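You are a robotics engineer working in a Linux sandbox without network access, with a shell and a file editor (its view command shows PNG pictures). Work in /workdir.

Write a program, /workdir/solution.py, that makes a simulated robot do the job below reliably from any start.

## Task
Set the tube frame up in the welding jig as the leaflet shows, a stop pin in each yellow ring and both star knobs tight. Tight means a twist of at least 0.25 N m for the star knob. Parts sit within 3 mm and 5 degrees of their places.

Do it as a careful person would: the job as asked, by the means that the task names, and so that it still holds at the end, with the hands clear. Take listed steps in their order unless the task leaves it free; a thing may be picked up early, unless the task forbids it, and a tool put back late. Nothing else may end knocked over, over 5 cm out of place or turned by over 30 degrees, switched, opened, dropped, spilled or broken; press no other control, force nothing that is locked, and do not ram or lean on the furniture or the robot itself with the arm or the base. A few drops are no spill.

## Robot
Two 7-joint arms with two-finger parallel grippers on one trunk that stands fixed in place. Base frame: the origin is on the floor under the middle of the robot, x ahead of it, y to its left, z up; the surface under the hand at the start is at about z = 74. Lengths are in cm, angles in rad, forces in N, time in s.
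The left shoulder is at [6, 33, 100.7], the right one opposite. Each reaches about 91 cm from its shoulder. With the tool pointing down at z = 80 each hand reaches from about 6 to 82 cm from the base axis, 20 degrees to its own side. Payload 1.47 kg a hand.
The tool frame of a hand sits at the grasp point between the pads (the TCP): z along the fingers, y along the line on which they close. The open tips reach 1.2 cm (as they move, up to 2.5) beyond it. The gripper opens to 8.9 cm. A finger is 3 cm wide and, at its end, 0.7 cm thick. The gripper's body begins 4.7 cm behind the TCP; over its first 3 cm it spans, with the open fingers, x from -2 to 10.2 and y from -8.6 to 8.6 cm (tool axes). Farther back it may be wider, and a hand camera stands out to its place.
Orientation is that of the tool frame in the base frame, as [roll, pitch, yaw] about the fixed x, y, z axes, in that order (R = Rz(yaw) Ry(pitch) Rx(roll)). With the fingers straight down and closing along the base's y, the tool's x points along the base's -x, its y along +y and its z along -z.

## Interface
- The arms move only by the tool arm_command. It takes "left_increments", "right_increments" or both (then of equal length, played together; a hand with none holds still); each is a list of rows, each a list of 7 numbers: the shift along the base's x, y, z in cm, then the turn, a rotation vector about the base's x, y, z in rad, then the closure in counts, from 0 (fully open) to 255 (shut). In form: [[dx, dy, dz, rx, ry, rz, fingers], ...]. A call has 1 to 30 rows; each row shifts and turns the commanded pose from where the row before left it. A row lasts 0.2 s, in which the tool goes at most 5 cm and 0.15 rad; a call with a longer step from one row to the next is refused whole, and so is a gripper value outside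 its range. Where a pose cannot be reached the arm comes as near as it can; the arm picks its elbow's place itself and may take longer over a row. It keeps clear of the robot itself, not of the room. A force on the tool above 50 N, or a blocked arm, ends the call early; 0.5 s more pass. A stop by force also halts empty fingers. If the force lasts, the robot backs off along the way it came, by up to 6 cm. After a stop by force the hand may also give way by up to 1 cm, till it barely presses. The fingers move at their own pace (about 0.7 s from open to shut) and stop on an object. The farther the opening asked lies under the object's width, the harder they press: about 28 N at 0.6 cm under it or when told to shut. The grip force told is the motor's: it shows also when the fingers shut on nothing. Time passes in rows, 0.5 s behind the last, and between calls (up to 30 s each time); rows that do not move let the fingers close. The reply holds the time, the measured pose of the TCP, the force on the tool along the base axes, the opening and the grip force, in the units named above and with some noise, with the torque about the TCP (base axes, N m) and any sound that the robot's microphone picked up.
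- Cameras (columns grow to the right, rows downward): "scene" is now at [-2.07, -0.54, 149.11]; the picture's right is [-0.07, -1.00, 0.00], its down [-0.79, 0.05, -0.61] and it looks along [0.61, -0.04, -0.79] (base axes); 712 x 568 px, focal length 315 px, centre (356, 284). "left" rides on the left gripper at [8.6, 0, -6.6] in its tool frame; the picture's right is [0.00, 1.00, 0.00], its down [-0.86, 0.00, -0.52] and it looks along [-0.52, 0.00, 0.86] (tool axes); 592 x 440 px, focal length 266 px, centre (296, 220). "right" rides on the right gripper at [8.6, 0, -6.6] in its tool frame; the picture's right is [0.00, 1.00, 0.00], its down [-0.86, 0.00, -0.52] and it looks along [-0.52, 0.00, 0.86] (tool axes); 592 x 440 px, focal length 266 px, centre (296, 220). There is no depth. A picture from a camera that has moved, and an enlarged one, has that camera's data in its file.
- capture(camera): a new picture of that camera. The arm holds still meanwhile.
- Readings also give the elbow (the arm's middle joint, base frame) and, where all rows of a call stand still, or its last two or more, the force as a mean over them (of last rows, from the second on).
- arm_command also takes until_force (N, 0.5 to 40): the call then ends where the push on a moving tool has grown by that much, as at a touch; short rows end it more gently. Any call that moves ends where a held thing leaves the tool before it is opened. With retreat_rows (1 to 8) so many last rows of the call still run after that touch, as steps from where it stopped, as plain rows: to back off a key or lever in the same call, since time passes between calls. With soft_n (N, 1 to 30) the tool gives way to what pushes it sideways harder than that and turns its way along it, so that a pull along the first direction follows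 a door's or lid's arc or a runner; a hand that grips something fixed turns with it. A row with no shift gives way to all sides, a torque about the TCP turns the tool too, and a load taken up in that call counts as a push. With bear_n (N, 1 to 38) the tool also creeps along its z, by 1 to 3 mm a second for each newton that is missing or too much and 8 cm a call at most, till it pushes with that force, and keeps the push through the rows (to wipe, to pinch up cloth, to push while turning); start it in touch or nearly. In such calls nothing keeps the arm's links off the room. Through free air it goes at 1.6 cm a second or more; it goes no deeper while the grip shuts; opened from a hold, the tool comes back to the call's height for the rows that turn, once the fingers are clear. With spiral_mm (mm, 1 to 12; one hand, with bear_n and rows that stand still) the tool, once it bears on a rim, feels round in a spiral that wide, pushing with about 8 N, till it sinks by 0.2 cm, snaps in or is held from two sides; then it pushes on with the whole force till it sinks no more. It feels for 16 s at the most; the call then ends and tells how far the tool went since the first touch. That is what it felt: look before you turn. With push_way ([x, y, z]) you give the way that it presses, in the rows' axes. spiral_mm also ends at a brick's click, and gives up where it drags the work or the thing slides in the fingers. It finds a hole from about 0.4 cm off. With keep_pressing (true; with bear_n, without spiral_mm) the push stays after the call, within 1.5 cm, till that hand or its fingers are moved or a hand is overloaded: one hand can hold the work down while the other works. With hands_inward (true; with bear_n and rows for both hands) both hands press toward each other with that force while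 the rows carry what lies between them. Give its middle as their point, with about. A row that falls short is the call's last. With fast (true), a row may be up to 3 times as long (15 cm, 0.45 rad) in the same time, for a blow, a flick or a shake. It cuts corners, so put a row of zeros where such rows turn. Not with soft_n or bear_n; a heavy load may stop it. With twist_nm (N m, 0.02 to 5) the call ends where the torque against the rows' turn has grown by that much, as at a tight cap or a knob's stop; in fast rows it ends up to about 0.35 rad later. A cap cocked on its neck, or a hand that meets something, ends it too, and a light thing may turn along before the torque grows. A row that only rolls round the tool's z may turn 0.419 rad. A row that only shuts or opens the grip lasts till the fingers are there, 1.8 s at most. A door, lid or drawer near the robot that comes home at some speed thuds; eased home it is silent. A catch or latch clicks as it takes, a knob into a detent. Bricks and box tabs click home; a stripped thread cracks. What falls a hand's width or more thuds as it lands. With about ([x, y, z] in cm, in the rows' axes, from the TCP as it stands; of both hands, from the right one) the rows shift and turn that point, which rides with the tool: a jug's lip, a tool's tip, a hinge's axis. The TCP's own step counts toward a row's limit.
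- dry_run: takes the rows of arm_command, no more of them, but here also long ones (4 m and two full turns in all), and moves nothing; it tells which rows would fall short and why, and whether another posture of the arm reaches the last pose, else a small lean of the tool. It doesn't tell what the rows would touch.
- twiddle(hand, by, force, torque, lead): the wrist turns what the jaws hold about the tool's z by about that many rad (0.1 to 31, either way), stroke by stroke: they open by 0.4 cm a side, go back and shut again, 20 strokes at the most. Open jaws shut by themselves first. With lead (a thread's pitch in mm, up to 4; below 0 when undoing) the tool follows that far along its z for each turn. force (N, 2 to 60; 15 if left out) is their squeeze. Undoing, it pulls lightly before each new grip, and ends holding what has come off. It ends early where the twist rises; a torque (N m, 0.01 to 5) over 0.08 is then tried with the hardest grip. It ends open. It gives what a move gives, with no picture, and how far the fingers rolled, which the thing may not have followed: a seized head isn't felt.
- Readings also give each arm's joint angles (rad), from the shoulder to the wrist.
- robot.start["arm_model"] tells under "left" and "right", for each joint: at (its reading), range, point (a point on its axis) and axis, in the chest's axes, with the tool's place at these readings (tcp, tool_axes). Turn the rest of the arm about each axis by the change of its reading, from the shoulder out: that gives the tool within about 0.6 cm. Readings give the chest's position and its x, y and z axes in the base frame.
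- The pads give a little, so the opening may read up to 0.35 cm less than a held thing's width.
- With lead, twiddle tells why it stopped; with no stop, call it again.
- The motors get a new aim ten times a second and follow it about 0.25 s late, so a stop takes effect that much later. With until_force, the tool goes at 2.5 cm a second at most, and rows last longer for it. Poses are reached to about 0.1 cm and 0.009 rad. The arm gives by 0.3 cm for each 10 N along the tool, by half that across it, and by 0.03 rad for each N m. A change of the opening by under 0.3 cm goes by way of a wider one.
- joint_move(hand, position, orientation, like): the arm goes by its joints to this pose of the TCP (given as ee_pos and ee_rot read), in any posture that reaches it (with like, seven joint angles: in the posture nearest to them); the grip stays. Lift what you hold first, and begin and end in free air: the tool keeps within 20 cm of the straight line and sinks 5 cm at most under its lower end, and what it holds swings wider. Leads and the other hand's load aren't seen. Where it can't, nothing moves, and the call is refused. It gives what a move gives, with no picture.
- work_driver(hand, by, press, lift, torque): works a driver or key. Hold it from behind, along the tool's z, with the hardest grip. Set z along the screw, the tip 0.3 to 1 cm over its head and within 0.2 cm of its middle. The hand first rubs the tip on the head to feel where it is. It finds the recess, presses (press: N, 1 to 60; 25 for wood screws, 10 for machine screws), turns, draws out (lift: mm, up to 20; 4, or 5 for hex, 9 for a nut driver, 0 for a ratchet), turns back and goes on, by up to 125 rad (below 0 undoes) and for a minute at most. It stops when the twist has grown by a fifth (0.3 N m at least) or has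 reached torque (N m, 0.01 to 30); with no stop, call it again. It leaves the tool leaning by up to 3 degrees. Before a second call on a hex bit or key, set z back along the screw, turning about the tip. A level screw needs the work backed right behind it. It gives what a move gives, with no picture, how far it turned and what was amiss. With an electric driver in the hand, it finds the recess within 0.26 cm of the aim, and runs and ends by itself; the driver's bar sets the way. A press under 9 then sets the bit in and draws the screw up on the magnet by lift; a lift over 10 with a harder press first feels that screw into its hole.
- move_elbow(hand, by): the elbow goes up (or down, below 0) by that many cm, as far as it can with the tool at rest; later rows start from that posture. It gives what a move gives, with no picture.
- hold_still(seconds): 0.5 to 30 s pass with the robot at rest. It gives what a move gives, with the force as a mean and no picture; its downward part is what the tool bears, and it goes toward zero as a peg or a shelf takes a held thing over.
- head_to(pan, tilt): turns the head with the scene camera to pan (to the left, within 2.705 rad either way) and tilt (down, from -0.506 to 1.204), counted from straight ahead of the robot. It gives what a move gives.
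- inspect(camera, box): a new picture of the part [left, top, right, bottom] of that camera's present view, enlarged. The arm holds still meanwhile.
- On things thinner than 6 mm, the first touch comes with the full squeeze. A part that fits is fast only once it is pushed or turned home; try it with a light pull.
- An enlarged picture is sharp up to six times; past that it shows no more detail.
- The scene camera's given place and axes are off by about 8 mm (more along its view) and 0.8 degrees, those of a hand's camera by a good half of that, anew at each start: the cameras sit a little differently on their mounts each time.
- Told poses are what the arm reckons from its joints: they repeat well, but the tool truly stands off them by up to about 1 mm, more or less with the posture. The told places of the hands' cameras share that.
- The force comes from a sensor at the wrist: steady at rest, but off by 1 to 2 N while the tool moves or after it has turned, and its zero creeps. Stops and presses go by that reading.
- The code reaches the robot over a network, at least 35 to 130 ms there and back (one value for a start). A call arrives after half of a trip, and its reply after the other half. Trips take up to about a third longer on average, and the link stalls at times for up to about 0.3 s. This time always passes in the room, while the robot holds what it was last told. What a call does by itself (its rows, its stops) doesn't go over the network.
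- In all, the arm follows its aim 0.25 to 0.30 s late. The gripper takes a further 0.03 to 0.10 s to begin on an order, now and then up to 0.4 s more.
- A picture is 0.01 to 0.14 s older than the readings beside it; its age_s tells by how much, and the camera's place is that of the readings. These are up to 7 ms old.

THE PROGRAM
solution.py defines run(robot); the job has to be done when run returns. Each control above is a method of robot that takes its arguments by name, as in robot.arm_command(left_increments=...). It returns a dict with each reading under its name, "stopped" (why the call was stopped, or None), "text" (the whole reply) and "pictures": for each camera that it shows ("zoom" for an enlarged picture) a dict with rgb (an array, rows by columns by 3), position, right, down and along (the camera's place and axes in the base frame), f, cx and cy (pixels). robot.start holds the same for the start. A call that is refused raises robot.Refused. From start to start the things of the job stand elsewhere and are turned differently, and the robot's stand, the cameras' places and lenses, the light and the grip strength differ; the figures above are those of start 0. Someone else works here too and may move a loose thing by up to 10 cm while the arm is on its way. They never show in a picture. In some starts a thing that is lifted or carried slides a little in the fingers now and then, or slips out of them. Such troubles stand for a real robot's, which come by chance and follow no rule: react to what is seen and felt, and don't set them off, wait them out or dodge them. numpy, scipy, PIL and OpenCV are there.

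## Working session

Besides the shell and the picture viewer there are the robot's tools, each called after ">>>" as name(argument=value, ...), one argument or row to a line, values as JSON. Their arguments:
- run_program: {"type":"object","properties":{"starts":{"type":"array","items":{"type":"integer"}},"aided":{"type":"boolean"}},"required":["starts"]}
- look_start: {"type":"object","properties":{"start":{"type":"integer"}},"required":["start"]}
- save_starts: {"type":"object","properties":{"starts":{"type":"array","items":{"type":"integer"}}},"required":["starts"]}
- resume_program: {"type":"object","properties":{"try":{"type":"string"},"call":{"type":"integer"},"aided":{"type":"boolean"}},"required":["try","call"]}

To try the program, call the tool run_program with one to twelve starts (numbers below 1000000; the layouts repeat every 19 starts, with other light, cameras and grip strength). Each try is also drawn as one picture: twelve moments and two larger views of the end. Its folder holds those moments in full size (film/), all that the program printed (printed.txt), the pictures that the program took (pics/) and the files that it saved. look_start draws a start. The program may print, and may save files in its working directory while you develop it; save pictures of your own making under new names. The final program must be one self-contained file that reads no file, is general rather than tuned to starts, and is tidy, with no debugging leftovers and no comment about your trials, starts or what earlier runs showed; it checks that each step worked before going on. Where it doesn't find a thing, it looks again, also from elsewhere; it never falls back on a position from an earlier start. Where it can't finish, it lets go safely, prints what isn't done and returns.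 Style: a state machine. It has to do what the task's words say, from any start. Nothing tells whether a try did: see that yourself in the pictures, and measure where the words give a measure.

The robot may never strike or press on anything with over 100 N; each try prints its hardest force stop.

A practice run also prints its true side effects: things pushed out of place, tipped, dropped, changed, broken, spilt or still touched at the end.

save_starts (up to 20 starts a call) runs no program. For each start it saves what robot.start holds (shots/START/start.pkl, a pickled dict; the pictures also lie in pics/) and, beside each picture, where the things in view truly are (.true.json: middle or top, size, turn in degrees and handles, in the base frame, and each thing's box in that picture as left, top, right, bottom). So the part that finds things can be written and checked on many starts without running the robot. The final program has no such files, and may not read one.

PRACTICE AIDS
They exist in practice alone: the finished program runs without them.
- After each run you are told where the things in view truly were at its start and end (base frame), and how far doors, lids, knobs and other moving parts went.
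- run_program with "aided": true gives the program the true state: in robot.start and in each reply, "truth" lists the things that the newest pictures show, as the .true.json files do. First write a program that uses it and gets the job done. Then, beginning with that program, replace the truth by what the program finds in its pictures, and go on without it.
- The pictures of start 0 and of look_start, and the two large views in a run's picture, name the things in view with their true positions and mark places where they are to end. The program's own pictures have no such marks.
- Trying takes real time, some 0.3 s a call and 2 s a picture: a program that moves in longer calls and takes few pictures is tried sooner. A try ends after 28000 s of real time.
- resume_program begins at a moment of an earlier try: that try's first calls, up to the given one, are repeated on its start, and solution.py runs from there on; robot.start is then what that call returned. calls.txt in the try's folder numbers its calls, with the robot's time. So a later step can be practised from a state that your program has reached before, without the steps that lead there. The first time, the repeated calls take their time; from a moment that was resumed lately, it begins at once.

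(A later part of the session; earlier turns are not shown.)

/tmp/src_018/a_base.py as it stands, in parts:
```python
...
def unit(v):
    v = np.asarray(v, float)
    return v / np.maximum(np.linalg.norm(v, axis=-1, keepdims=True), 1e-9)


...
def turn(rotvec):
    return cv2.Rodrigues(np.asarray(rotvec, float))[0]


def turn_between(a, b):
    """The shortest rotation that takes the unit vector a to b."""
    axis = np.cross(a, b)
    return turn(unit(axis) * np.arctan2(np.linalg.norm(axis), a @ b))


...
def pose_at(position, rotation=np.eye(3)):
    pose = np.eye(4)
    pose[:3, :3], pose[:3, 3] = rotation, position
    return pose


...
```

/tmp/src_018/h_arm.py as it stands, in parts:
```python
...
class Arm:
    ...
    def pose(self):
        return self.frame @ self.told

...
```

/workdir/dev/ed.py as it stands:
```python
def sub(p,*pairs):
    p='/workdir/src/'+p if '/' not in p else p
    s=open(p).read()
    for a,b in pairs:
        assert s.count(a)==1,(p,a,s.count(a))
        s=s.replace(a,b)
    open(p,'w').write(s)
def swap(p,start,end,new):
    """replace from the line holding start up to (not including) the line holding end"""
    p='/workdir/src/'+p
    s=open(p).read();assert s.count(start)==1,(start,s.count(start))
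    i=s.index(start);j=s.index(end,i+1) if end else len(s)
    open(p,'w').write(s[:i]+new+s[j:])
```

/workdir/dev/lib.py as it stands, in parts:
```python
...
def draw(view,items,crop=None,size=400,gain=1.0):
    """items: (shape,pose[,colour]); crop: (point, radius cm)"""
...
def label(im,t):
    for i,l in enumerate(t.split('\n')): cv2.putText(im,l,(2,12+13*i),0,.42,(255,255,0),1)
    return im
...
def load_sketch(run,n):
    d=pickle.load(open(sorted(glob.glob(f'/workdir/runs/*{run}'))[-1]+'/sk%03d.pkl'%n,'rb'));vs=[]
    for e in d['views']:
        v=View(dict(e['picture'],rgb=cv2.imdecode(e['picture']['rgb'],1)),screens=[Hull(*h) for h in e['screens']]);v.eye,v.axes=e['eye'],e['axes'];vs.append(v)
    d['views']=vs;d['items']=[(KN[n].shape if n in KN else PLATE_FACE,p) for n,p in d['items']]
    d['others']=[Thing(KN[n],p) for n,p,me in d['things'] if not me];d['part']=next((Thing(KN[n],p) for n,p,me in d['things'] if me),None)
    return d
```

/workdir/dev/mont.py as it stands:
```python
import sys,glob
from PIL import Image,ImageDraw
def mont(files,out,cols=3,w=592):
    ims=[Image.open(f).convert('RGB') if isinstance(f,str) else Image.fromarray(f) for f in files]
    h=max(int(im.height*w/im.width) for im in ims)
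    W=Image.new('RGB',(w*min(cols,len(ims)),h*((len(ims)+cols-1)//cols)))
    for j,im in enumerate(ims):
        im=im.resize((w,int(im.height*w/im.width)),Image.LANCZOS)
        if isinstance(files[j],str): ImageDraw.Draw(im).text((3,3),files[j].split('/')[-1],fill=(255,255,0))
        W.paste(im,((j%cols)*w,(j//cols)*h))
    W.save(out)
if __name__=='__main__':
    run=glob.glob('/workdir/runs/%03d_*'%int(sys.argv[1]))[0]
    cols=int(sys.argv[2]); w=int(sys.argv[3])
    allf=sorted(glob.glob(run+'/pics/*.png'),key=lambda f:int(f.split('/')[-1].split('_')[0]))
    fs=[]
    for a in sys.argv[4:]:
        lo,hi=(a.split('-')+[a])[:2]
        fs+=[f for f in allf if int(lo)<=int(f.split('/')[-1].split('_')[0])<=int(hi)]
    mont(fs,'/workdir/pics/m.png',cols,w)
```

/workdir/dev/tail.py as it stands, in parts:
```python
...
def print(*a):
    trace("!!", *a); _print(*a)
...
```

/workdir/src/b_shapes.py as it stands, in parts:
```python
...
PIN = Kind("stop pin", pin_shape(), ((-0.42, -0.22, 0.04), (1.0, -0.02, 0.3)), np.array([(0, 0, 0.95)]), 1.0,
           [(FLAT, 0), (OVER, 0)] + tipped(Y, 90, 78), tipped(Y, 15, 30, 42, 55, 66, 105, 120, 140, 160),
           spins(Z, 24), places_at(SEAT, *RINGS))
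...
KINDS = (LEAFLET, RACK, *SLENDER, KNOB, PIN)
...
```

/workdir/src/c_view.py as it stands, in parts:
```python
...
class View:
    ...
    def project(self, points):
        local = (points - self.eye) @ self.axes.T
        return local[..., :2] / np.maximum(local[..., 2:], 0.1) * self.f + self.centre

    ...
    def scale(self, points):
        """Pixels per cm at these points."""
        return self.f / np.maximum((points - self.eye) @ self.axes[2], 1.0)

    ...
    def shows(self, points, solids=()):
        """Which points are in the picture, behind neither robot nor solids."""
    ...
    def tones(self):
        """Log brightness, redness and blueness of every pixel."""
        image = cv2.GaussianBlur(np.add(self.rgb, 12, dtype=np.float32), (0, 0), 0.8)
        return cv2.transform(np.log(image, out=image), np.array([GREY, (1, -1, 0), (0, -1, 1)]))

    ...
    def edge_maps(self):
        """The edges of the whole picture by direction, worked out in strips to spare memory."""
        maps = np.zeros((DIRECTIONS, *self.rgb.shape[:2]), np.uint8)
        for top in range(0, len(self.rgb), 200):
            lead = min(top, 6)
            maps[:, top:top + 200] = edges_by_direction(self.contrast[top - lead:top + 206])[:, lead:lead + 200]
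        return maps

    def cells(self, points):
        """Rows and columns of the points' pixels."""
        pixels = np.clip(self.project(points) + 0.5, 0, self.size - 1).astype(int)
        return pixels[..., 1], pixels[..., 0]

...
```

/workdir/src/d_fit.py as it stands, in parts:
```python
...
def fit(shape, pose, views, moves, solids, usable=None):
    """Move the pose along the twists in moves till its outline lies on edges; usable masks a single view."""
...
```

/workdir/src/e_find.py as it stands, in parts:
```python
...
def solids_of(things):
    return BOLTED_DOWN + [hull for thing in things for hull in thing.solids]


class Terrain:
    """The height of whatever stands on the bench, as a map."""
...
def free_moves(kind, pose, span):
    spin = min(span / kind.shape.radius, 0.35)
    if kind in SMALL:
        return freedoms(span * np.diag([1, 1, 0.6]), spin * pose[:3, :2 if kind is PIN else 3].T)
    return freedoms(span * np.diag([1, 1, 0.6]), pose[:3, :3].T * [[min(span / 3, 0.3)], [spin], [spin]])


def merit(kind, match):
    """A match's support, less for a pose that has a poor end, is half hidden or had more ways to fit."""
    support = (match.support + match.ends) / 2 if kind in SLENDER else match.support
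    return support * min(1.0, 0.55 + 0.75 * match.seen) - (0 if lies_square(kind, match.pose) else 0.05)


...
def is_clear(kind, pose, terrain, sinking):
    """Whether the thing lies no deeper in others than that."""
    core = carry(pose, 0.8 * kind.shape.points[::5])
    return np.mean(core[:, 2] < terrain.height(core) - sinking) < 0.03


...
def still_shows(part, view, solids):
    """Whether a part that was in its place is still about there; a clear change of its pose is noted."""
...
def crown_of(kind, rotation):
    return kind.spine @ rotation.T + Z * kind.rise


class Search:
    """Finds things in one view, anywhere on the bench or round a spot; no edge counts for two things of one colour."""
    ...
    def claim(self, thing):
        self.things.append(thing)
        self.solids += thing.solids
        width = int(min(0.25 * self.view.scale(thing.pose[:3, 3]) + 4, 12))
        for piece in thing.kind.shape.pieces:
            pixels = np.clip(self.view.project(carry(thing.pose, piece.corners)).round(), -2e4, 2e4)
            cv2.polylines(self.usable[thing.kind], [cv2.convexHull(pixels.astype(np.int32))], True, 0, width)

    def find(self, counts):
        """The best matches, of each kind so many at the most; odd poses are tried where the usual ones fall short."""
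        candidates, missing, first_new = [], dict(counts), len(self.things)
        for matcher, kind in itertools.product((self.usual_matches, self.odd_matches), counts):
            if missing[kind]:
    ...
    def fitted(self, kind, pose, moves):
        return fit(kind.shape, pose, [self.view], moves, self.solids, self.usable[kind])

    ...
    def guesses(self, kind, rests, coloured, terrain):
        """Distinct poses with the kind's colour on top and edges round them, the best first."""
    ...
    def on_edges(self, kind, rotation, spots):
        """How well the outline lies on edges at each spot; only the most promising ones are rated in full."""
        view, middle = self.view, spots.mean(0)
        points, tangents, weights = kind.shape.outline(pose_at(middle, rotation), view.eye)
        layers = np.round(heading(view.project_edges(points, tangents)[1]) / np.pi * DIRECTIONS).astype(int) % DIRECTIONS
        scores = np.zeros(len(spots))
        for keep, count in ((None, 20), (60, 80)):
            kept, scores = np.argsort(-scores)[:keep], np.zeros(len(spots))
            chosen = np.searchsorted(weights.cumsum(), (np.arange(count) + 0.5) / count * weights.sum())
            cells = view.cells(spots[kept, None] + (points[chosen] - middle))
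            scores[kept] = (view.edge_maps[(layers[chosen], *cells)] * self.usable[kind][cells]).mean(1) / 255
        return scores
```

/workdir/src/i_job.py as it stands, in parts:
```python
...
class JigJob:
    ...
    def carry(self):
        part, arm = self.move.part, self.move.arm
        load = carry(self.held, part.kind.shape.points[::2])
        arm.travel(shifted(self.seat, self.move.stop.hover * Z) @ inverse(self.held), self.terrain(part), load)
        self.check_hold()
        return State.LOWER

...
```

```bash
cd /workdir && sed -n 290,560p src/i_job.py; cat dev/tail.py; cat dev/x_drop.py; cat dev/t_sv.py; cat dev/lib.py
```

```text
        self.things += found
        return False

    def close_views(self):
        """The part from over where it is to be gripped, and from more sides unless it lies square on the bench."""
        part, arm, tool, terrain = self.move.part, self.move.arm, self.move.pick, self.terrain()
        arm.opening = GRASPS[part.kind].width + 3.0
        arm.travel(drawn_back(tool, 6.0), terrain, land=False)
        points = carry(part.pose, part.kind.shape.points)
        raised = part.placed or (part.kind in SLENDER and part.pose[2, 3] > TABLE + TUBE)
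        views = self.views_of(part, arm) if raised else [arm.look(points)]
        if not lies_square(part.kind, part.pose):
            pivot = pose_at(part.pose[:3, 3])
            asides = np.array([nudged(pivot, np.r_[Z, spin * tool[:3, 2]]) @ inverse(pivot) @ arm.pose
                               for spin in (0.8, -0.8)])
            costs = np.minimum(crowding(asides, arm.opening, terrain, arm.shoulder), 9) + arm.strain(asides)
            if costs.min() < np.inf:
                arm.travel(asides[costs.argmin()], terrain, land=False)
                views.append(arm.look(points))
        return views

    def grip(self):
        move, part, arm = self.move, self.move.part, self.move.arm
        above = drawn_back(move.pick, 4.5)
        self.surveyed = False
        trace("grip", move.cost, move.openings, (inverse(part.pose) @ move.pick)[:3, 3], move.pick[:3, 2], move.stop and move.put[:3, 2])
        arm.opening = move.openings[0]
        arm.travel(above, self.terrain())
        arm.settle(above)
        if arm.feel([move.pick], 6.0) > 0.3:
            arm.shunned.append(move.pick)
            raise Setback(f"the fingers met something on the way down to the {part.kind.name}")
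        width = arm.set_fingers(0.0)
        trace("width", width, arm.reading("ft_force"), twist_between(move.pick, arm.pose) * [1, 1, 1, 57, 57, 57])
        across = between_pads(carry(inverse(move.pick) @ part.pose, part.kind.shape.points))[:, 1]
        if abs(width - np.ptp(across)) > (0.3 if move.stop else 0.6):
            arm.set_fingers(move.openings[0])
            raise Setback(f"the fingers shut to {width:.1f} cm, which is not the {part.kind.name}")
        self.held = inverse(arm.pose) @ part.pose
        self.held[1, 3] = (inverse(move.pick) @ part.pose)[1, 3]
        arm.go([above], step=1.5)
        self.check_hold()
        if move.stop is None:
            return State.RECOVER
        self.seat = shifted(move.put @ inverse(move.pick) @ part.pose, -move.stop.drop * Z)
        return State.CARRY

    def holding(self):
        return self.held is not None and self.move.arm.reading("width") > 0.7

    def check_hold(self):
        if not self.holding():
            raise Setback(f"the {self.move.part.kind.name} is no longer in the fingers")

    def carry(self):
        part, arm = self.move.part, self.move.arm
        load = carry(self.held, part.kind.shape.points[::2])
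        arm.travel(shifted(self.seat, self.move.stop.hover * Z) @ inverse(self.held), self.terrain(part), load)
        self.check_hold()
        return State.LOWER

    # Fitting

    def views_of(self, part, arm):
        """The part from the hand and from the head, both tied to the jig where it shows."""
        points = carry(part.pose, part.kind.shape.points)
        view = arm.look(np.r_[points, points * (1, 1, 0)], 5.0)
        if (abs(part.pose[:2, 3]) < (14, 22)).all():
            view = arm.sight_jig(view, part.pose[:3, 3] * (1, 1, 0), self.solids())
        return [view, self.head.look(points, 2.0, arm)]

    def measure_hold(self):
        """See how the part sits in the fingers."""
        part, arm = self.move.part, self.move.arm
        shape, part.pose = part.kind.shape, arm.pose @ self.held
        views = self.views_of(part, arm)
        pose, (side, closing, ahead) = arm.pose @ self.held, arm.pose[:3, :3].T
        matches = []
        for slide, swing, handicap in ((0.25, 0.1, 0.0), (1.0, 0.3, 0.03), (1.5, 1.0, 0.06)):
            turns = [swing / shape.radius * closing, 0.1 / max(shape.radius, 5) * Z]
            turns += [0.3 * pose[:3, 2]] * (part.kind is KNOB)
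            match = fit(shape, pose, views, freedoms([slide * side, 0.2 * closing, slide * ahead], turns), self.solids(part))
            matches.append((match.support - handicap, match))
            trace("hold", (twist_between(pose, match.pose).reshape(2, 3) @ arm.pose[:3, :3]).ravel() * [1, 1, 1, 57, 57, 57], match.support, match.ends, match.seen)
        match = max(matches, key=lambda entry: entry[0])[1]
        sketch("hold", views, [(shape, match.pose), (PLATE_FACE, np.eye(4))])
        if not match.beats(0.25):
            raise Setback(f"cannot see how the {part.kind.name} sits in the fingers")
        part.pose, self.held = match.pose, inverse(arm.pose) @ match.pose

    def align(self, aside):
        """Bring the part over its seat, so far aside; gives the tool poses that set it down there and in the seat."""
        part, arm = self.move.part, self.move.arm
        for _ in range(3):
            self.measure_hold()
            if self.move.stop.final or part.kind is PIN:
                self.seat = part.nearest_alike(self.seat)
            home = self.seat @ inverse(self.held)
            entry = shifted(home, aside * self.seat[:3, 1])
            hover = shifted(entry, self.move.stop.hover * Z)
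            change = np.hypot(*(hover - arm.pose)[:2, 3]) + 10 * angle_between(hover, arm.pose)
            if crowding(hover[None], GRASPS[part.kind].width, self.terrain(part), arm.shoulder)[0] == np.inf:
                raise Setback(f"the {part.kind.name} has turned too far in the fingers")
            arm.settle(hover)
            if change < 0.8:
                break
        return entry, home

    def lower(self):
        """Set the part down by feel; if it stops short, look again and then feel round for its seat."""
        move, arm, kind = self.move, self.move.arm, self.move.part.kind
        aside, *heights = LEAD_IN.get(kind, (0,)) if move.stop.final else (0,)
        opened = hand_model(move.openings[1])
        for attempt, share in enumerate((1, 0, 1, 0.4)):
            entry, home = self.align(share * aside)
            hand = carry(home, np.r_[arm.model.fingers, opened.fingers, opened.body])
            stay = (self.terrain(move.part).height(hand) - hand[:, 2]).max() + (-0.15 if move.stop.topples else 0.15)
            stay = np.clip(stay, -0.2, move.stop.drop + 0.4)
            way = [shifted(pose, height * Z) for pose, height in zip((entry, home), heights)]
            arm.feel(way + [shifted(home, stay * Z)], 8.0 if kind is LONG else 5.0, step=0.3)
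            self.check_hold()
            low_enough = home[2, 3] + max(stay, 0) + 0.4
            trace("lowered", kind.name, attempt, "stay", stay, arm.reading("ft_force"), twist_between(home, arm.pose) * [1, 1, 1, 57, 57, 57])
            if arm.pose[2, 3] > low_enough and attempt and not aside:
                arm.follow([arm.pose] * 3, bear_n=9, spiral_mm=3 + attempt, push_way=[0, 0, -1])
                self.check_hold()
                trace("spiral left", twist_between(home, arm.pose))
            if arm.pose[2, 3] <= low_enough or not move.stop.final:
                return State.RELEASE
            arm.go([shifted(arm.pose, Z * (home[2, 3] + move.stop.hover - arm.pose[2, 3]))], step=1.5)
        if kind in TUBES:
            seated, = kind.shape.solids(self.seat)
            self.doubted = [t for t in self.things if seated.distance(carry(t.pose, t.kind.shape.points)).min() < 1]
        raise Setback(f"the {kind.name} does not go into its place")

    def release(self):
        """Let go, lift the hand and see where the part has come to rest."""
        part, arm, stop, kind = self.move.part, self.move.arm, self.move.stop, self.move.part.kind
        part.pose, self.held = arm.pose @ self.held, None
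        arm.set_fingers(self.move.openings[1])
        if stop.topples:
            arm.go([shifted(arm.pose, 2.0 * unit(stop.fall * (1, 1, 0)) + 0.3 * Z)], step=0.4)
        arm.go([drawn_back(arm.pose, 5.0)], step=1.5)
        part.pose = part.nearest_alike(stop.rest)
        if not stop.final:
            self.used_stops.append(stop)
            return State.CHOOSE
        self.used_stops = []
        views = self.views_of(part, arm)
        moves = resting_moves(kind, part.pose, 0.1 if kind is PIN else 0.4)
        match = fit(kind.shape, part.pose, views, np.r_[moves, freedoms([0.6 * Z])], self.solids(part))
        if match.pose[2, 3] < part.pose[2, 3] - 0.05:
            match = fit(kind.shape, part.pose, views, moves, self.solids(part))
        trace("rests", kind.name, twist_between(part.pose, match.pose) * [1, 1, 1, 57, 57, 57], match.support, match.ends, match.seen)
        sketch("rests", views, [(kind.shape, match.pose)])
        if not shows_in_place(kind, match):
            self.things.remove(part)
            raise Setback(f"the {kind.name} does not show in its place")
        part.pose = match.pose
        return State.CHOOSE

    def shove(self):
        """Push a part that cannot be gripped where it lies to where it can."""
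        move, arm = self.move, self.move.arm
        before = move.part.pose
        if not self.examine():
            return State.CHOOSE
        start, end = (shifted(pose, (move.part.pose - before)[:3, 3] * (1, 1, 0)) for pose in (move.pick, move.put))
        self.surveyed = False
        arm.opening = move.openings[0]
        arm.travel(shifted(start, 4.5 * Z), self.terrain())
        if arm.feel([start], 6.0) > 0.3 or arm.feel([end], 14.0) > 1.0:
            arm.shunned.append(start)
        arm.go([shifted(arm.pose, 0.5 * unit((start - end)[:3, 3]))], step=1.5)
        arm.go([shifted(arm.pose, 8.0 * Z)])
        return State.SURVEY

    def tighten(self):
        knob = self.slack_knobs()[0]
        place = knob.nearest_place
        arm = min(self.arms, key=lambda arm: np.linalg.norm(place[:3, 3] - arm.shoulder))
        self.moves += 1
        self.surveyed = False
        self.clear_away(but=arm)
        flats = heading(knob.pose[:3, 0]) + np.pi / 2
        outward = heading(place[:3, 3] - arm.shoulder)
        tool = pose_at((*place[:2, 3], knob.pose[2, 3] + finger_tip(GRASPS[KNOB].width) - 0.9),
                       tool_axes(outward + wrap(flats - outward, np.pi / 5)))
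        arm.opening = 6.5
        arm.travel(shifted(tool, 4.0 * Z), self.terrain())
        self.views_of(knob, arm)
        arm.settle(shifted(tool, 4.0 * Z))
        if arm.feel([tool], 6.0) > 0.3:
            raise Setback("the fingers met something on the way down to the star knob")
        for _ in range(6):
            reply = self.link.call("twiddle", hand=arm.name, by=25.0, force=20.0, torque=KNOB_TORQUE, lead=1.25)
            trace("twiddle", reply["stopped"], reply.get("fingers rolled"), arm.pose[:3, 3], arm.reading("torque"))
            if "rose to the torque" in (reply["stopped"] or ""):
                knob.tight = True
                break
        arm.go([shifted(arm.pose, 5.0 * Z)], step=1.5)
        arm.travel(shifted(tool, 4.0 * Z), self.terrain())
        knob.pose = knob.nearest_alike(place)
        views = self.views_of(knob, arm)
        match = knob_on_stud(place, views, self.solids(knob))
        trace("tightened", twist_between(knob.pose, match.pose), match.support)
        sketch("tight", views, [(KNOB.shape, match.pose)])
        knob.pose = match.pose
        knob.tight = knob.tight and match.support > 0.35 and apart(match.pose, place) < 0.4
        if not knob.tight:
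            raise Setback("the star knob is not screwed down")
        return State.CHOOSE

    # Ending

    def recover(self):
        """Put down whatever is held, lift the hands clear and start again from a fresh look."""
        if self.holding():
            self.put_aside()
        self.held = None
        for arm in self.arms:
            if not arm.parked:
                if arm.opening < arm.reading("width") - 0.3:
                    arm.set_fingers(arm.reading("width") + 0.8)
                arm.rise(14.0)
        return State.SURVEY if self.calibrated else State.CALIBRATE

    def put_aside(self):
        """Lower the held part onto the free bench, or where it is if the arm doesn't get there."""
        part, arm = self.move.part, self.move.arm
        shape, terrain = part.kind.shape, self.terrain(part)
        arm.rise(arm.pose[2, 3] + 4.0)
        rotation, tools = (arm.pose @ self.held)[:3, :3], []
        if part.kind in SLENDER:
            rotation = turn_between(rotation[:, 0], unit(rotation[:, 0] * (1, 1, 0))) @ rotation
        for turned in products(spins(Z, 8), [rotation]):
            spot = free_spot(shape.points[::7] @ turned.T, terrain, self.arms)
            if spot is not None:
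                tools.append(pose_at(spot + Z * (shape.drop(turned) + 4.0), turned) @ inverse(self.held))
        if tools:
            with contextlib.suppress(Setback):
                load = carry(self.held, 1.2 * shape.points[::2]) + 2 * Z
                arm.travel(min(tools, key=arm.strain), terrain, load, land=False)
        if self.holding():
            lowest = carry(arm.pose @ self.held, shape.points)[:, 2].min()
            arm.feel([shifted(arm.pose, Z * (TABLE - 1.0 - lowest))], 8.0)

    def finish(self):
        self.clear_away()
        return State.END


def run(robot):
    JigJob(robot).run()


import pickle, time, traceback
np.set_printoptions(precision=2, suppress=True, linewidth=200)
_LOG = open("trace.txt", "w")
_N = [0]
def _fmt(a):
    if isinstance(a, (float, np.floating)): return "%.2f" % a
    if isinstance(a, tuple): return "(" + " ".join(map(_fmt, a)) + ")"
    if isinstance(a, (list, np.ndarray)): return "[" + " ".join("%.2f" % x for x in np.ravel(a)) + "]"
    return str(a)
def trace(*a):
    _LOG.write(" ".join(map(_fmt, a)) + "\n"); _LOG.flush()
_print = print
def print(*a):
    trace("!!", *a); _print(*a)
def sketch(name, views, items):
    _N[0] += 1
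    trace("sketch", _N[0], name)
    names = {id(k.shape): k.name for k in ORDER + (RACK, LEAFLET)}
    vs = [dict(picture=dict(v.picture, rgb=cv2.imencode(".png", v.rgb)[1]), eye=v.eye, axes=v.axes, screens=[(h.planes, h.corners) for h in v.screens]) for v in views]
    job = _JOB[0]
    pickle.dump(dict(name=name, views=vs, items=[(names.get(id(s), "face"), p) for s, p in items], things=[(t.kind.name, t.pose, t is job.move.part) for t in job.things],
                     tool=job.move.arm.pose if job.move.arm else None, held=job.held), open("sk%03d.pkl" % _N[0], "wb"))
_JOB = []
_LIMIT = [2800, 13]
_T0 = time.time()
_choose = JigJob.choose
def _limited(self):
    if self.link.readings["clock"] > _LIMIT[0] or self.searches > 1 or self.setbacks > _LIMIT[1]:
        print("DEV LIMIT"); return State.FINISH
    return _choose(self)
JigJob.choose = _limited
def run(robot):
    t0 = time.time()
    if len(robot.start.get("pictures", {})) < 3:
        robot.start["pictures"] = {c: robot.capture(camera=c)["pictures"][c] for c in ("scene", "left", "right")}
    _LIMIT[0] += robot.start["clock"]
    _JOB.append(JigJob(robot))
    try:
        _JOB[0].run()
    except Exception:
        print(traceback.format_exc())
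    _print("real", round(time.time() - t0), "clock", _JOB[0].link.readings["clock"], "moves", _JOB[0].moves)

_LIMIT[:] = 2600, 12
_LEFT = dict(zip(ORDER, np.random.default_rng().permutation([1, 1, 1, 0, 0, 0])))
_carry = JigJob.carry
def _dropping(self):
    part, arm = self.move.part, self.move.arm
    if not (self.move.stop.final and _LEFT[part.kind] and (part.kind is not PIN or len(self.open_places(PIN)) < 4)):
        return _carry(self)
    _LEFT[part.kind] -= 1
    rng = np.random.default_rng(int(self.link.readings["clock"] * 10))
    def go(*legs, step):
        del arm.go
        n = max(1, int(len(legs[1]) * rng.uniform(0.6, 0.92)))
        arm.go(legs[0], legs[1][:n], step=step)
        arm.set_fingers(7.0)
        raise Setback("TEST DROP " + part.kind.name + _fmt(arm.pose[:3, 3]))
    arm.go = go
    return _carry(self)
JigJob.carry = _dropping
"""redo surveys: run:n[:m] (placed things taken from sketch m, default n-1)"""
from lib import *
cv2.setNumThreads(1)
ims=[]
for a in sys.argv[1:]:
    r,n,*m=a.split(':');d=load_sketch(r,int(n));v=d['views'][0];t0=time.time()
    placed=[t for t in load_sketch(r,int(m[0]) if m else int(n)-1)['others'] if t.placed] if int(n)>1 else []
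    kept=[p for p in placed if still_shows(p,v,solids_of(t for t in placed if t is not p))]
    F=Search(v,kept).find({k:max(len(k.places),1)-sum(t.kind is k for t in kept) for k in (LEAFLET,RACK,LONG,SHORT,CROSS,CLAMP,KNOB,PIN)})
    print(a,'%.0fs'%(time.time()-t0),len(F)+len(kept),'lost',[(t.kind.name,t.pose[:3,3],t in kept) for t in placed if t not in kept or not t.placed])
    for f in F:
        if f.support<.5 or not lies_square(f.kind,f.pose) or (f.kind in ORDER and f.pose[2,3]>0):
            print('   ',f.kind.name,f.pose[:3,3],f.pose[:3,0],f.pose[:3,2],'%.2f'%f.support)
            ims.append(label(draw(v,[(f.kind.shape,f.pose)],(f.pose[:3,3],f.kind.shape.radius+2),360),a+' %.2f'%f.support))
mont(ims,'pics/m.png',4,360)
import glob,sys,pickle,time
sys.path.insert(0,'/workdir/dev')
for _f in sorted(glob.glob('/workdir/src/*.py')):
    exec(compile(open(_f).read(),_f,'exec'))
from mont import mont
from meas import ortho
np.set_printoptions(precision=2,suppress=True,linewidth=170)
def draw(view,items,crop=None,size=400,gain=1.0):
    """items: (shape,pose[,colour]); crop: (point, radius cm)"""
    if crop is None: k=1;o=np.zeros(2);im=view.rgb.copy()
    else:
        c=view.project(np.array(crop[0],float));r=crop[1]*view.scale(np.array(crop[0],float));k=size/2/r;o=c-r
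        im=cv2.warpAffine(view.rgb,np.array([[k,0,-k*o[0]],[0,k,-k*o[1]]]),(size,size),flags=cv2.INTER_CUBIC)
    if gain!=1: im=(255*(im/255.)**(1/gain)).astype(np.uint8)
    for it in items:
        p,t,w=it[0].outline(it[1],view.eye);sh=view.shows(p)
        for q in (view.project(p[sh])-o)*k: cv2.circle(im,(int(q[0]*16),int(q[1]*16)),10,it[2] if len(it)>2 else (0,255,0),-1,cv2.LINE_AA,4)
    return im
def label(im,t):
    for i,l in enumerate(t.split('\n')): cv2.putText(im,l,(2,12+13*i),0,.42,(255,255,0),1)
    return im
def survey(s):
    cal=pickle.load(open('data/cal.pkl','rb'))[s]
    L=pickle.load(open(f'data/survey{s}.pkl','rb'));truth=L.pop()
    py=round((cal['scene'][1][1,3]+.47)/5)*5-.47
    for t in truth: t['p']=np.array(t['centre'])-[61.5,py,77.25]
    return {c:[View(l[2],cal[c][0],inverse(cal[c][1])) for l in L if l[0]==c] for c in('scene','left','right')},cal,truth
def pano(s):
    V,cal,T=survey(s)
    v0=V['scene'][0]
    c=v0.project(np.array([[x,y,-3.2] for x in(-40,42) for y in(-64,64)]));lo=np.maximum(c.min(0),0).astype(int);hi=np.minimum(c.max(0),v0.size).astype(int)
    p0=dict(v0.picture);p0.update(rgb=p0['rgb'][lo[1]:hi[1],lo[0]:hi[0]],cx=p0['cx']-lo[0],cy=p0['cy']-lo[1])
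    return View(stitched([p0]+[v.picture for v in V['scene'][1:]]),cal['scene'][0],inverse(cal['scene'][1])),V,cal,T
def trace(*a): pass
def sketch(*a): pass
KN={k.name:k for k in ORDER+(RACK,LEAFLET)}
def load_sketch(run,n):
    d=pickle.load(open(sorted(glob.glob(f'/workdir/runs/*{run}'))[-1]+'/sk%03d.pkl'%n,'rb'));vs=[]
    for e in d['views']:
        v=View(dict(e['picture'],rgb=cv2.imdecode(e['picture']['rgb'],1)),screens=[Hull(*h) for h in e['screens']]);v.eye,v.axes=e['eye'],e['axes'];vs.append(v)
    d['views']=vs;d['items']=[(KN[n].shape if n in KN else PLATE_FACE,p) for n,p in d['items']]
    d['others']=[Thing(KN[n],p) for n,p,me in d['things'] if not me];d['part']=next((Thing(KN[n],p) for n,p,me in d['things'] if me),None)
    return d
```

```bash
cd /workdir && df -h . | tail -1 && ls runs | tr '\n' ' ' && cat > dev/t_dbg.py <<'EOF'
from lib import *
cv2.setNumThreads(1)
d=load_sketch('018_start32',40);v=d['views'][0]
placed=[t for t in load_sketch('018_start32',39)['others'] if t.placed]
kept=[p for p in placed if still_shows(p,v,solids_of(t for t in placed if t is not p))]
S=Search(v,kept)
S.find({k:max(len(k.places),1)-sum(t.kind is k for t in kept) for k in KINDS[:-1]})
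print([ (t.kind.name,t.pose[:3,3]) for t in S.things])
n=10-sum(t.kind is PIN for t in kept);print('missing',n)
col=cv2.inRange(v.tones,*(S.wood+PIN.colour))//255
ter=Terrain(S.solids)
t0=time.time()
G=list(itertools.islice(S.guesses(PIN,PIN.lodgings,col,ter),600))
print(time.time()-t0,len(G))
for i,g in enumerate(G):
    if np.hypot(*(g[:2,3]-(-2.4,3.7)))<2.5 and i<300:
        m=S.fitted(PIN,g,free_moves(PIN,g,.4))
        print(i,g[:3,3],g[:3,2],is_clear(PIN,g,ter,.6),'->',m.pose[:3,3],m.pose[:3,2],'%.2f %.2f %.2f'%(m.support,m.seen,merit(PIN,m)))
print([tuple(g[:2,3].round()) for g in G[:72:3]])
EOF
python3 dev/t_dbg.py 2>&1 | sed 's/np.float64//g' | cut -c1-900
```

```text
/dev/vda        252G  9.0G   73G  12% /
002_start0 003_start8 005_start0 006_start0 007_start0 008_start0 009_start1 010_start0 010_start10 010_start11 010_start12 010_start2 010_start3 010_start4 010_start5 010_start6 010_start7 010_start8 010_start9 011_start13 011_start14 011_start15 011_start16 011_start17 011_start18 012_start16 013_start12 013_start13 013_start14 013_start16 013_start17 013_start6 014_start13 014_start14 014_start16 014_start17 015_start0 015_start1 015_start10 015_start12 015_start2 015_start3 015_start4 015_start5 015_start6 015_start7 015_start8 015_start9 016_start11 016_start15 016_start18 016_start6 017_start20 017_start21 017_start22 017_start23 017_start25 017_start30 017_start34 017_start37 018_start23 018_start24 018_start26 018_start27 018_start29 018_start31 018_start32 018_start33 018_start34 018_start35 [('stop pin', array([ 10.02, -12.53,  -0.07])), ('stop pin', array([-4.97, 17.5 , -0.09])), ('stop pin', array([  5.  , -17.52,  -0.06])), ('stop pin', array([ -9.99, -12.49,  -0.09])), ('stop pin', array([-0.03,  2.48, -0.08])), ('stop pin', array([-9.97, 12.52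, -0.08])), ('stop pin', array([ 5.01, 17.48, -0.07])), ('stop pin', array([10.01, 12.47, -0.07])), ('stop pin', array([ -4.98, -17.49,  -0.08])), ('leaflet', array([20.35,  0.51, -3.25])), ('pin rack', array([-1.49, 29.01, -0.35])), ('long tube', array([ 13.49, -36.18,  -2.  ])), ('long tube', array([  7.66, -29.49,  -2.  ])), ('short tube', array([-19.4 ,  -2.17,  -2.  ])), ('short tube', array([ -1.4 , -48.09,  -2.  ])), ('cross tube', array([-16.54, -42.33,  -2.  ])), ('clamp bar', array([-3.18, 38.08, -2.65])), ('clamp bar', array([-8.65, 52.38, -2.65])), ('star knob', array([15.43,  1.61, -1.5 ])), ('star knob', array([16.16
missing 1
25.985182762145996 600
13 [-2.75  3.75  1.34] [-0.21 -0.94 -0.26] True -> [-2.83  3.69  1.29] [-0.27 -0.94 -0.18] 0.31 0.75 0.26
40 [-4.25  5.    1.88] [ 0.65 -0.14  0.74] True -> [-4.34  4.98  1.86] [ 0.72 -0.09  0.69] 0.28 1.00 0.23
48 [-1.75  4.75  1.65] [-0.87 -0.   -0.5 ] True -> [-1.68  4.69  1.68] [-0.81  0.05 -0.59] 0.29 0.89 0.24
51 [-2.75  5.    1.6 ] [-0.8  -0.18  0.57] True -> [-2.83  4.99  1.56] [-0.77 -0.2   0.61] 0.19 1.00 0.14
97 [-4.25  5.    1.6 ] [ 0.8  -0.18  0.57] True -> [-4.21  4.98  1.63] [ 0.79 -0.12  0.6 ] 0.23 1.00 0.18
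108 [-3.    3.75  1.65] [ 0.   -0.87 -0.5 ] True -> [-3.1   3.68  1.62] [ 0.01 -0.86 -0.51] 0.28 0.71 0.23
123 [-2.75  4.75  1.97] [-0.64 -0.   -0.77] True -> [-2.82  4.84  1.96] [-0.72  0.15 -0.68] 0.25 0.99 0.20
141 [-3.5   5.    2.05] [-0.49 -0.11  0.87] True -> [-3.68  5.12  2.  ] [-0.41 -0.18  0.89] 0.19 1.00 0.14
232 [-2.    4.75  2.04] [-0.34 -0.   -0.94] True -> [-2.02  4.69  2.04] [-0.23 -0.06 -0.97] 0.23 0.89 0.18
251 [-4.5   5.    2.12] [ 0.23 -0.11  0.97] True -> [-4.68  4.98  2.06] [ 0.35 -0.11  0.93] 0.25 1.00 0.20
254 [-2.75  4.75  1.97] [-0.63  0.14 -0.77] True -> [-2.81  4.85  1.96] [-0.72  0.16 -0.68] 0.25 0.96 0.20
257 [-2.75  4.75  1.97] [ 0.63 -0.14 -0.77] True -> [-2.84  4.71  1.95] [ 0.61 -0.18 -0.77] 0.22 0.87 0.17
268 [-4.25  4.75  1.6 ] [0.82 0.01 0.57] True -> [-4.22  4.99  1.63] [ 0.81 -0.07  0.59] 0.24 1.00 0.19
[((18.0), (-1.0)), ((2.0), (38.0)), ((4.0), (38.0)), ((16.0), (0.0)), ((35.0), (58.0)), ((3.0), (38.0)), ((20.0), (14.0)), ((19.0), (16.0)), ((19.0), (6.0)), ((20.0), (-12.0)), ((19.0), (12.0)), ((36.0), (59.0)), ((20.0), (-12.0)), ((34.0), (58.0)), ((20.0), (57.0)), ((19.0), (19.0)), ((-2.0), (5.0)), ((-3.0), (5.0)), ((20.0), (-17.0)), ((19.0), (2.0)), ((19.0), (8.0)), ((20.0), (-19.0)), ((33.0), (40.0)), ((20.0), (-11.0))]
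```

```bash
cd /workdir && cat > dev/t_dbg.py <<'EOF'
from lib import *
cv2.setNumThreads(1)
d=load_sketch('018_start32',40);v=d['views'][0]
placed=[t for t in load_sketch('018_start32',39)['others'] if t.placed]
S=Search(v,placed)
ims=[]
for p,ax in (((-2.4,3.7,1.2),(0,-1,-.1)),((-2.75,3.75,1.34),(-.21,-.94,-.26))):
    g=pose_at(p,turn_between(Z,unit(ax)))
    for us in (None,S.usable[PIN]):
        m=fit(PIN.shape,g,[v],free_moves(PIN,g,.4),S.solids,us)
        print(m.pose[:3,3],m.pose[:3,2],m.support,m.seen)
        ims.append(label(draw(v,[(PIN.shape,m.pose)],(p,4),400),'%.2f'%m.support))
ims.append(draw(v,[],(p,4),400))
v.rgb=v.rgb*S.usable[PIN][...,None]
ims.append(draw(v,[],(p,4),400))
mont(ims,'pics/m.png',3,400)
EOF
python3 dev/t_dbg.py
```

```text
[-2.31  3.76  1.22] [-0.06 -0.99 -0.09] 0.4897036041932889 1.0
[-2.34  3.67  1.24] [-0.11 -0.99 -0.03] 0.598117285450385 0.6169960400601753
[-2.94  3.79  1.27] [-0.12 -0.97 -0.21] 0.3059344174580108 1.0
[-2.83  3.74  1.3 ] [-0.17 -0.94 -0.3 ] 0.28898085985382066 0.7600163426912173
```

View /workdir/pics/m.png

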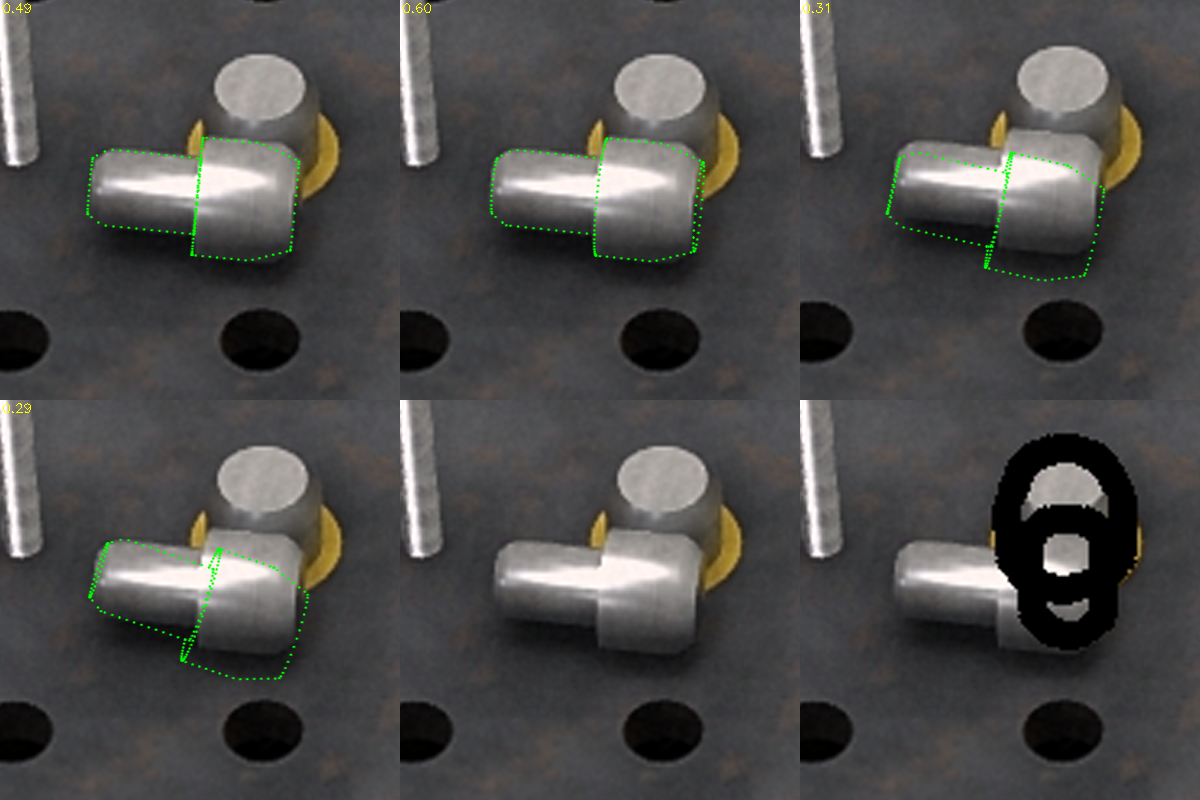

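```bash
cd /workdir && python3 - <<'EOF'
import sys;sys.path.insert(0,'dev')
from ed import *
sub('src/e_find.py',
("""        self.things.append(thing)
        self.solids += thing.solids
        width = int(min(0.25 * self.view.scale(thing.pose[:3, 3]) + 4, 12))
        for piece in thing.kind.shape.pieces:
            pixels = np.clip(self.view.project(carry(thing.pose, piece.corners)).round(), -2e4, 2e4)
            cv2.polylines(self.usable[thing.kind], [cv2.convexHull(pixels.astype(np.int32))], True, 0, width)
""","""        width = int(min(0.25 * self.view.scale(thing.pose[:3, 3]) + 4, 12))
        for piece in thing.kind.shape.pieces:
            corners = carry(thing.pose, piece.corners)
            if thing.kind is not PIN or self.view.shows(corners, self.solids).mean() > 0.5:
                pixels = np.clip(self.view.project(corners).round(), -2e4, 2e4).astype(np.int32)
                cv2.polylines(self.usable[thing.kind], [cv2.convexHull(pixels)], True, 0, width)
        self.things.append(thing)
        self.solids += thing.solids
"""),
("""(view.edge_maps[(layers[chosen], *cells)] * self.usable[kind][cells]).mean(1) / 255""",
 """np.where(self.usable[kind][cells], view.edge_maps[(layers[chosen], *cells)], 60).mean(1) / 255"""))
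EOF
(python3 dev/t_sv.py 018_start32:40 017_start22:23 018_start24:54 016_start18:70 018_start33:78 > /tmp/a.txt &
python3 dev/t_sv.py 018_start26:81 018_start26:91 018_start31:58 018_start34:77 016_start6:118 016_start15:43 > /tmp/b.txt; wait); cat /tmp/a.txt /tmp/b.txt
```

```text
018_start32:40 44s 21 lost []
    stop pin [-2.92  3.81  1.09] [ 0.    0.08 -1.  ] [-0.06 -1.   -0.08] 0.36
017_start22:23 38s 21 lost []
    stop pin [13.41 32.76 -2.13] [ 0.17  0.   -0.99] [0.99 0.02 0.17] 0.59
    stop pin [-22.93  11.98  -2.03] [ 0.01 -0.01 -1.  ] [-0.7   0.71 -0.01] 0.57
    stop pin [ 9.16 13.14  1.35] [-0.15  0.11 -0.98] [ 0.69 -0.7  -0.18] 0.39
018_start24:54 8s 21 lost []
    cross tube [  2.81 -11.05   2.42] [ 0.87 -0.43  0.25] [-0.3  -0.06  0.95] 0.50
016_start18:70 8s 21 lost []
    cross tube [ 1.05 -5.51  2.38] [0.97 0.1  0.22] [-0.22 -0.    0.98] 0.56
018_start33:78 4s 21 lost []
    star knob [ 5.76 13.94  4.17] [ 0.6 -0.8  0. ] [0. 0. 1.] 0.63
    star knob [ 0.63 -7.55  5.51] [0.11 0.1  0.99] [-0.99  0.11  0.1 ] 0.63
018_start26:81 7s 21 lost []
    star knob [ 0.98 10.14  1.98] [ 0.24 -0.59 -0.77] [ 0.2  -0.75  0.64] 0.52
018_start26:91 4s 21 lost [('star knob', array([0.  , 7.5 , 5.35]), False)]
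    star knob [ 0.53 -7.54  5.61] [0.12 0.11 0.99] [-0.99  0.11  0.1 ] 0.65
    star knob [-3.2   4.13  1.79] [-0.02  0.69  0.72] [ 0.02 -0.72  0.69] 0.54
018_start31:58 5s 21 lost []
    clamp bar [0.02 7.55 3.  ] [1.   0.01 0.  ] [0. 0. 1.] 0.85
    clamp bar [-1.19 14.8   3.02] [ 1.   -0.03  0.  ] [0. 0. 1.] 0.70
018_start34:77 5s 21 lost []
    star knob [-0.03  7.5   6.22] [ 1.   -0.01  0.  ] [0. 0. 1.] 0.62
    star knob [4.31 4.25 1.79] [0.1  0.26 0.96] [-0.44 -0.85  0.28] 0.59
016_start6:118 7s 20 lost []
    star knob [ 4.14 -4.42  2.16] [ 0.01  0.   -1.  ] [ 0.68 -0.73  0.  ] 0.49
016_start15:43 19s 21 lost []
    long tube [-4.91 -9.26  2.18] [-0.31 -0.95 -0.08] [-0.01 -0.08  1.  ] 0.69
```

```bash
cd /workdir && cat > dev/t_dbg.py <<'EOF'
from lib import *
cv2.setNumThreads(1)
d=load_sketch('018_start32',40);v=d['views'][0]
placed=[t for t in load_sketch('018_start32',39)['others'] if t.placed]
S=Search(v,placed,spot=np.array([-2.4,3.7,0]))
col=cv2.inRange(v.tones,*(S.wood+PIN.colour))//255
ter=Terrain(S.solids)
for rests in (PIN.rests,PIN.lodgings):
  for g in itertools.islice(S.guesses(PIN,rests,col,ter),6):
    m=S.fitted(PIN,g,free_moves(PIN,g,.4))
    print(g[:3,3],g[:3,2],S.on_edges(PIN,g[:3,:3],g[None,:3,3]),is_clear(PIN,g,ter,.3),'->',m.pose[:3,3],m.pose[:3,2],'%.2f %.2f %.2f'%(m.support,m.seen,merit(PIN,m)))
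p=np.array((-2.35,3.7,1.08))
R=turn(Z*-1.65)@PIN.rests[2][0]
for dx in np.arange(-.6,.6,.15):
    q=p+dx*X
    print(q,S.on_edges(PIN,R,q[None]),col[v.cells(q+crown_of(PIN,R))],v.tones[v.cells(q+crown_of(PIN,R))]-S.wood)
EOF
python3 dev/t_dbg.py
```

```text
[-2.25  3.75  1.08] [ 0. -1.  0.] [0.51] True -> [-2.21  3.7   1.09] [-0.11 -0.99 -0.03] 0.52 0.82 0.47
[-2.5   4.    1.05] [-0.01  0.98  0.21] [0.5] True -> [-2.63  4.08  1.02] [-0.04  0.97  0.23] 0.34 0.86 0.29
[-3.    3.5   1.05] [-0.22 -0.95  0.21] [0.48] True -> [-2.94  3.46  1.06] [-0.25 -0.95  0.16] 0.37 0.89 0.32
[-2.5   3.75  1.08] [-0.01  1.    0.  ] [0.43] True -> [-2.65  3.98  1.03] [0.02 0.99 0.16] 0.34 0.85 0.29
[-2.25  2.25  1.05] [-0.89  0.41  0.21] [0.43] False -> [-2.18  2.27  1.11] [-0.92  0.35  0.2 ] 0.29 0.74 0.24
[-2.5   5.75  1.08] [ 0. -1.  0.] [0.43] True -> [-2.57  5.8   1.06] [ 0.04 -1.    0.  ] 0.24 1.00 0.19
[-2.5   3.75  1.34] [ 0.   -0.97 -0.26] [0.5] True -> [-2.44  3.73  1.36] [-0.03 -0.99 -0.12] 0.52 0.86 0.47
[-2.5   2.75  1.6 ] [-0.82 -0.    0.57] [0.48] False -> [-2.56  2.67  1.56] [-0.81  0.01  0.59] 0.33 0.76 0.28
[-4.5   2.5   2.05] [0.5  0.   0.87] [0.48] True -> [-4.66  2.54  2.02] [0.39 0.03 0.92] 0.38 0.79 0.33
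[-3.75  2.5   1.88] [-0.65  0.14  0.74] [0.46] True -> [-3.71  2.49  1.88] [-0.65  0.12  0.75] 0.23 0.81 0.18
[-2.    3.    1.35] [-0.89 -0.2   0.41] [0.45] False -> [-2.25  3.11  1.26] [-0.9  -0.11  0.43] 0.24 0.70 0.19
[-4.    3.    2.05] [-0.49 -0.11  0.87] [0.47] True -> [-3.91  2.62  2.05] [-0.55  0.02  0.83] 0.31 0.83 0.26
[-2.95  3.7   1.08] [0.49] [1] [[ 0.18 -0.12  0.16]]
[-2.8   3.7   1.08] [0.52] [1] [[ 0.4  -0.11  0.16]]
[-2.65  3.7   1.08] [0.4] [1] [[ 0.54 -0.11  0.15]]
[-2.5   3.7   1.08] [0.32] [1] [[ 0.53 -0.11  0.15]]
[-2.35  3.7   1.08] [0.46] [1] [[ 0.49 -0.11  0.15]]
[-2.2   3.7   1.08] [0.61] [1] [[ 0.23 -0.12  0.14]]
[-2.05  3.7   1.08] [0.55] [1] [[ 0.12 -0.12  0.14]]
[-1.9   3.7   1.08] [0.45] [1] [[ 0.08 -0.11  0.14]]
```

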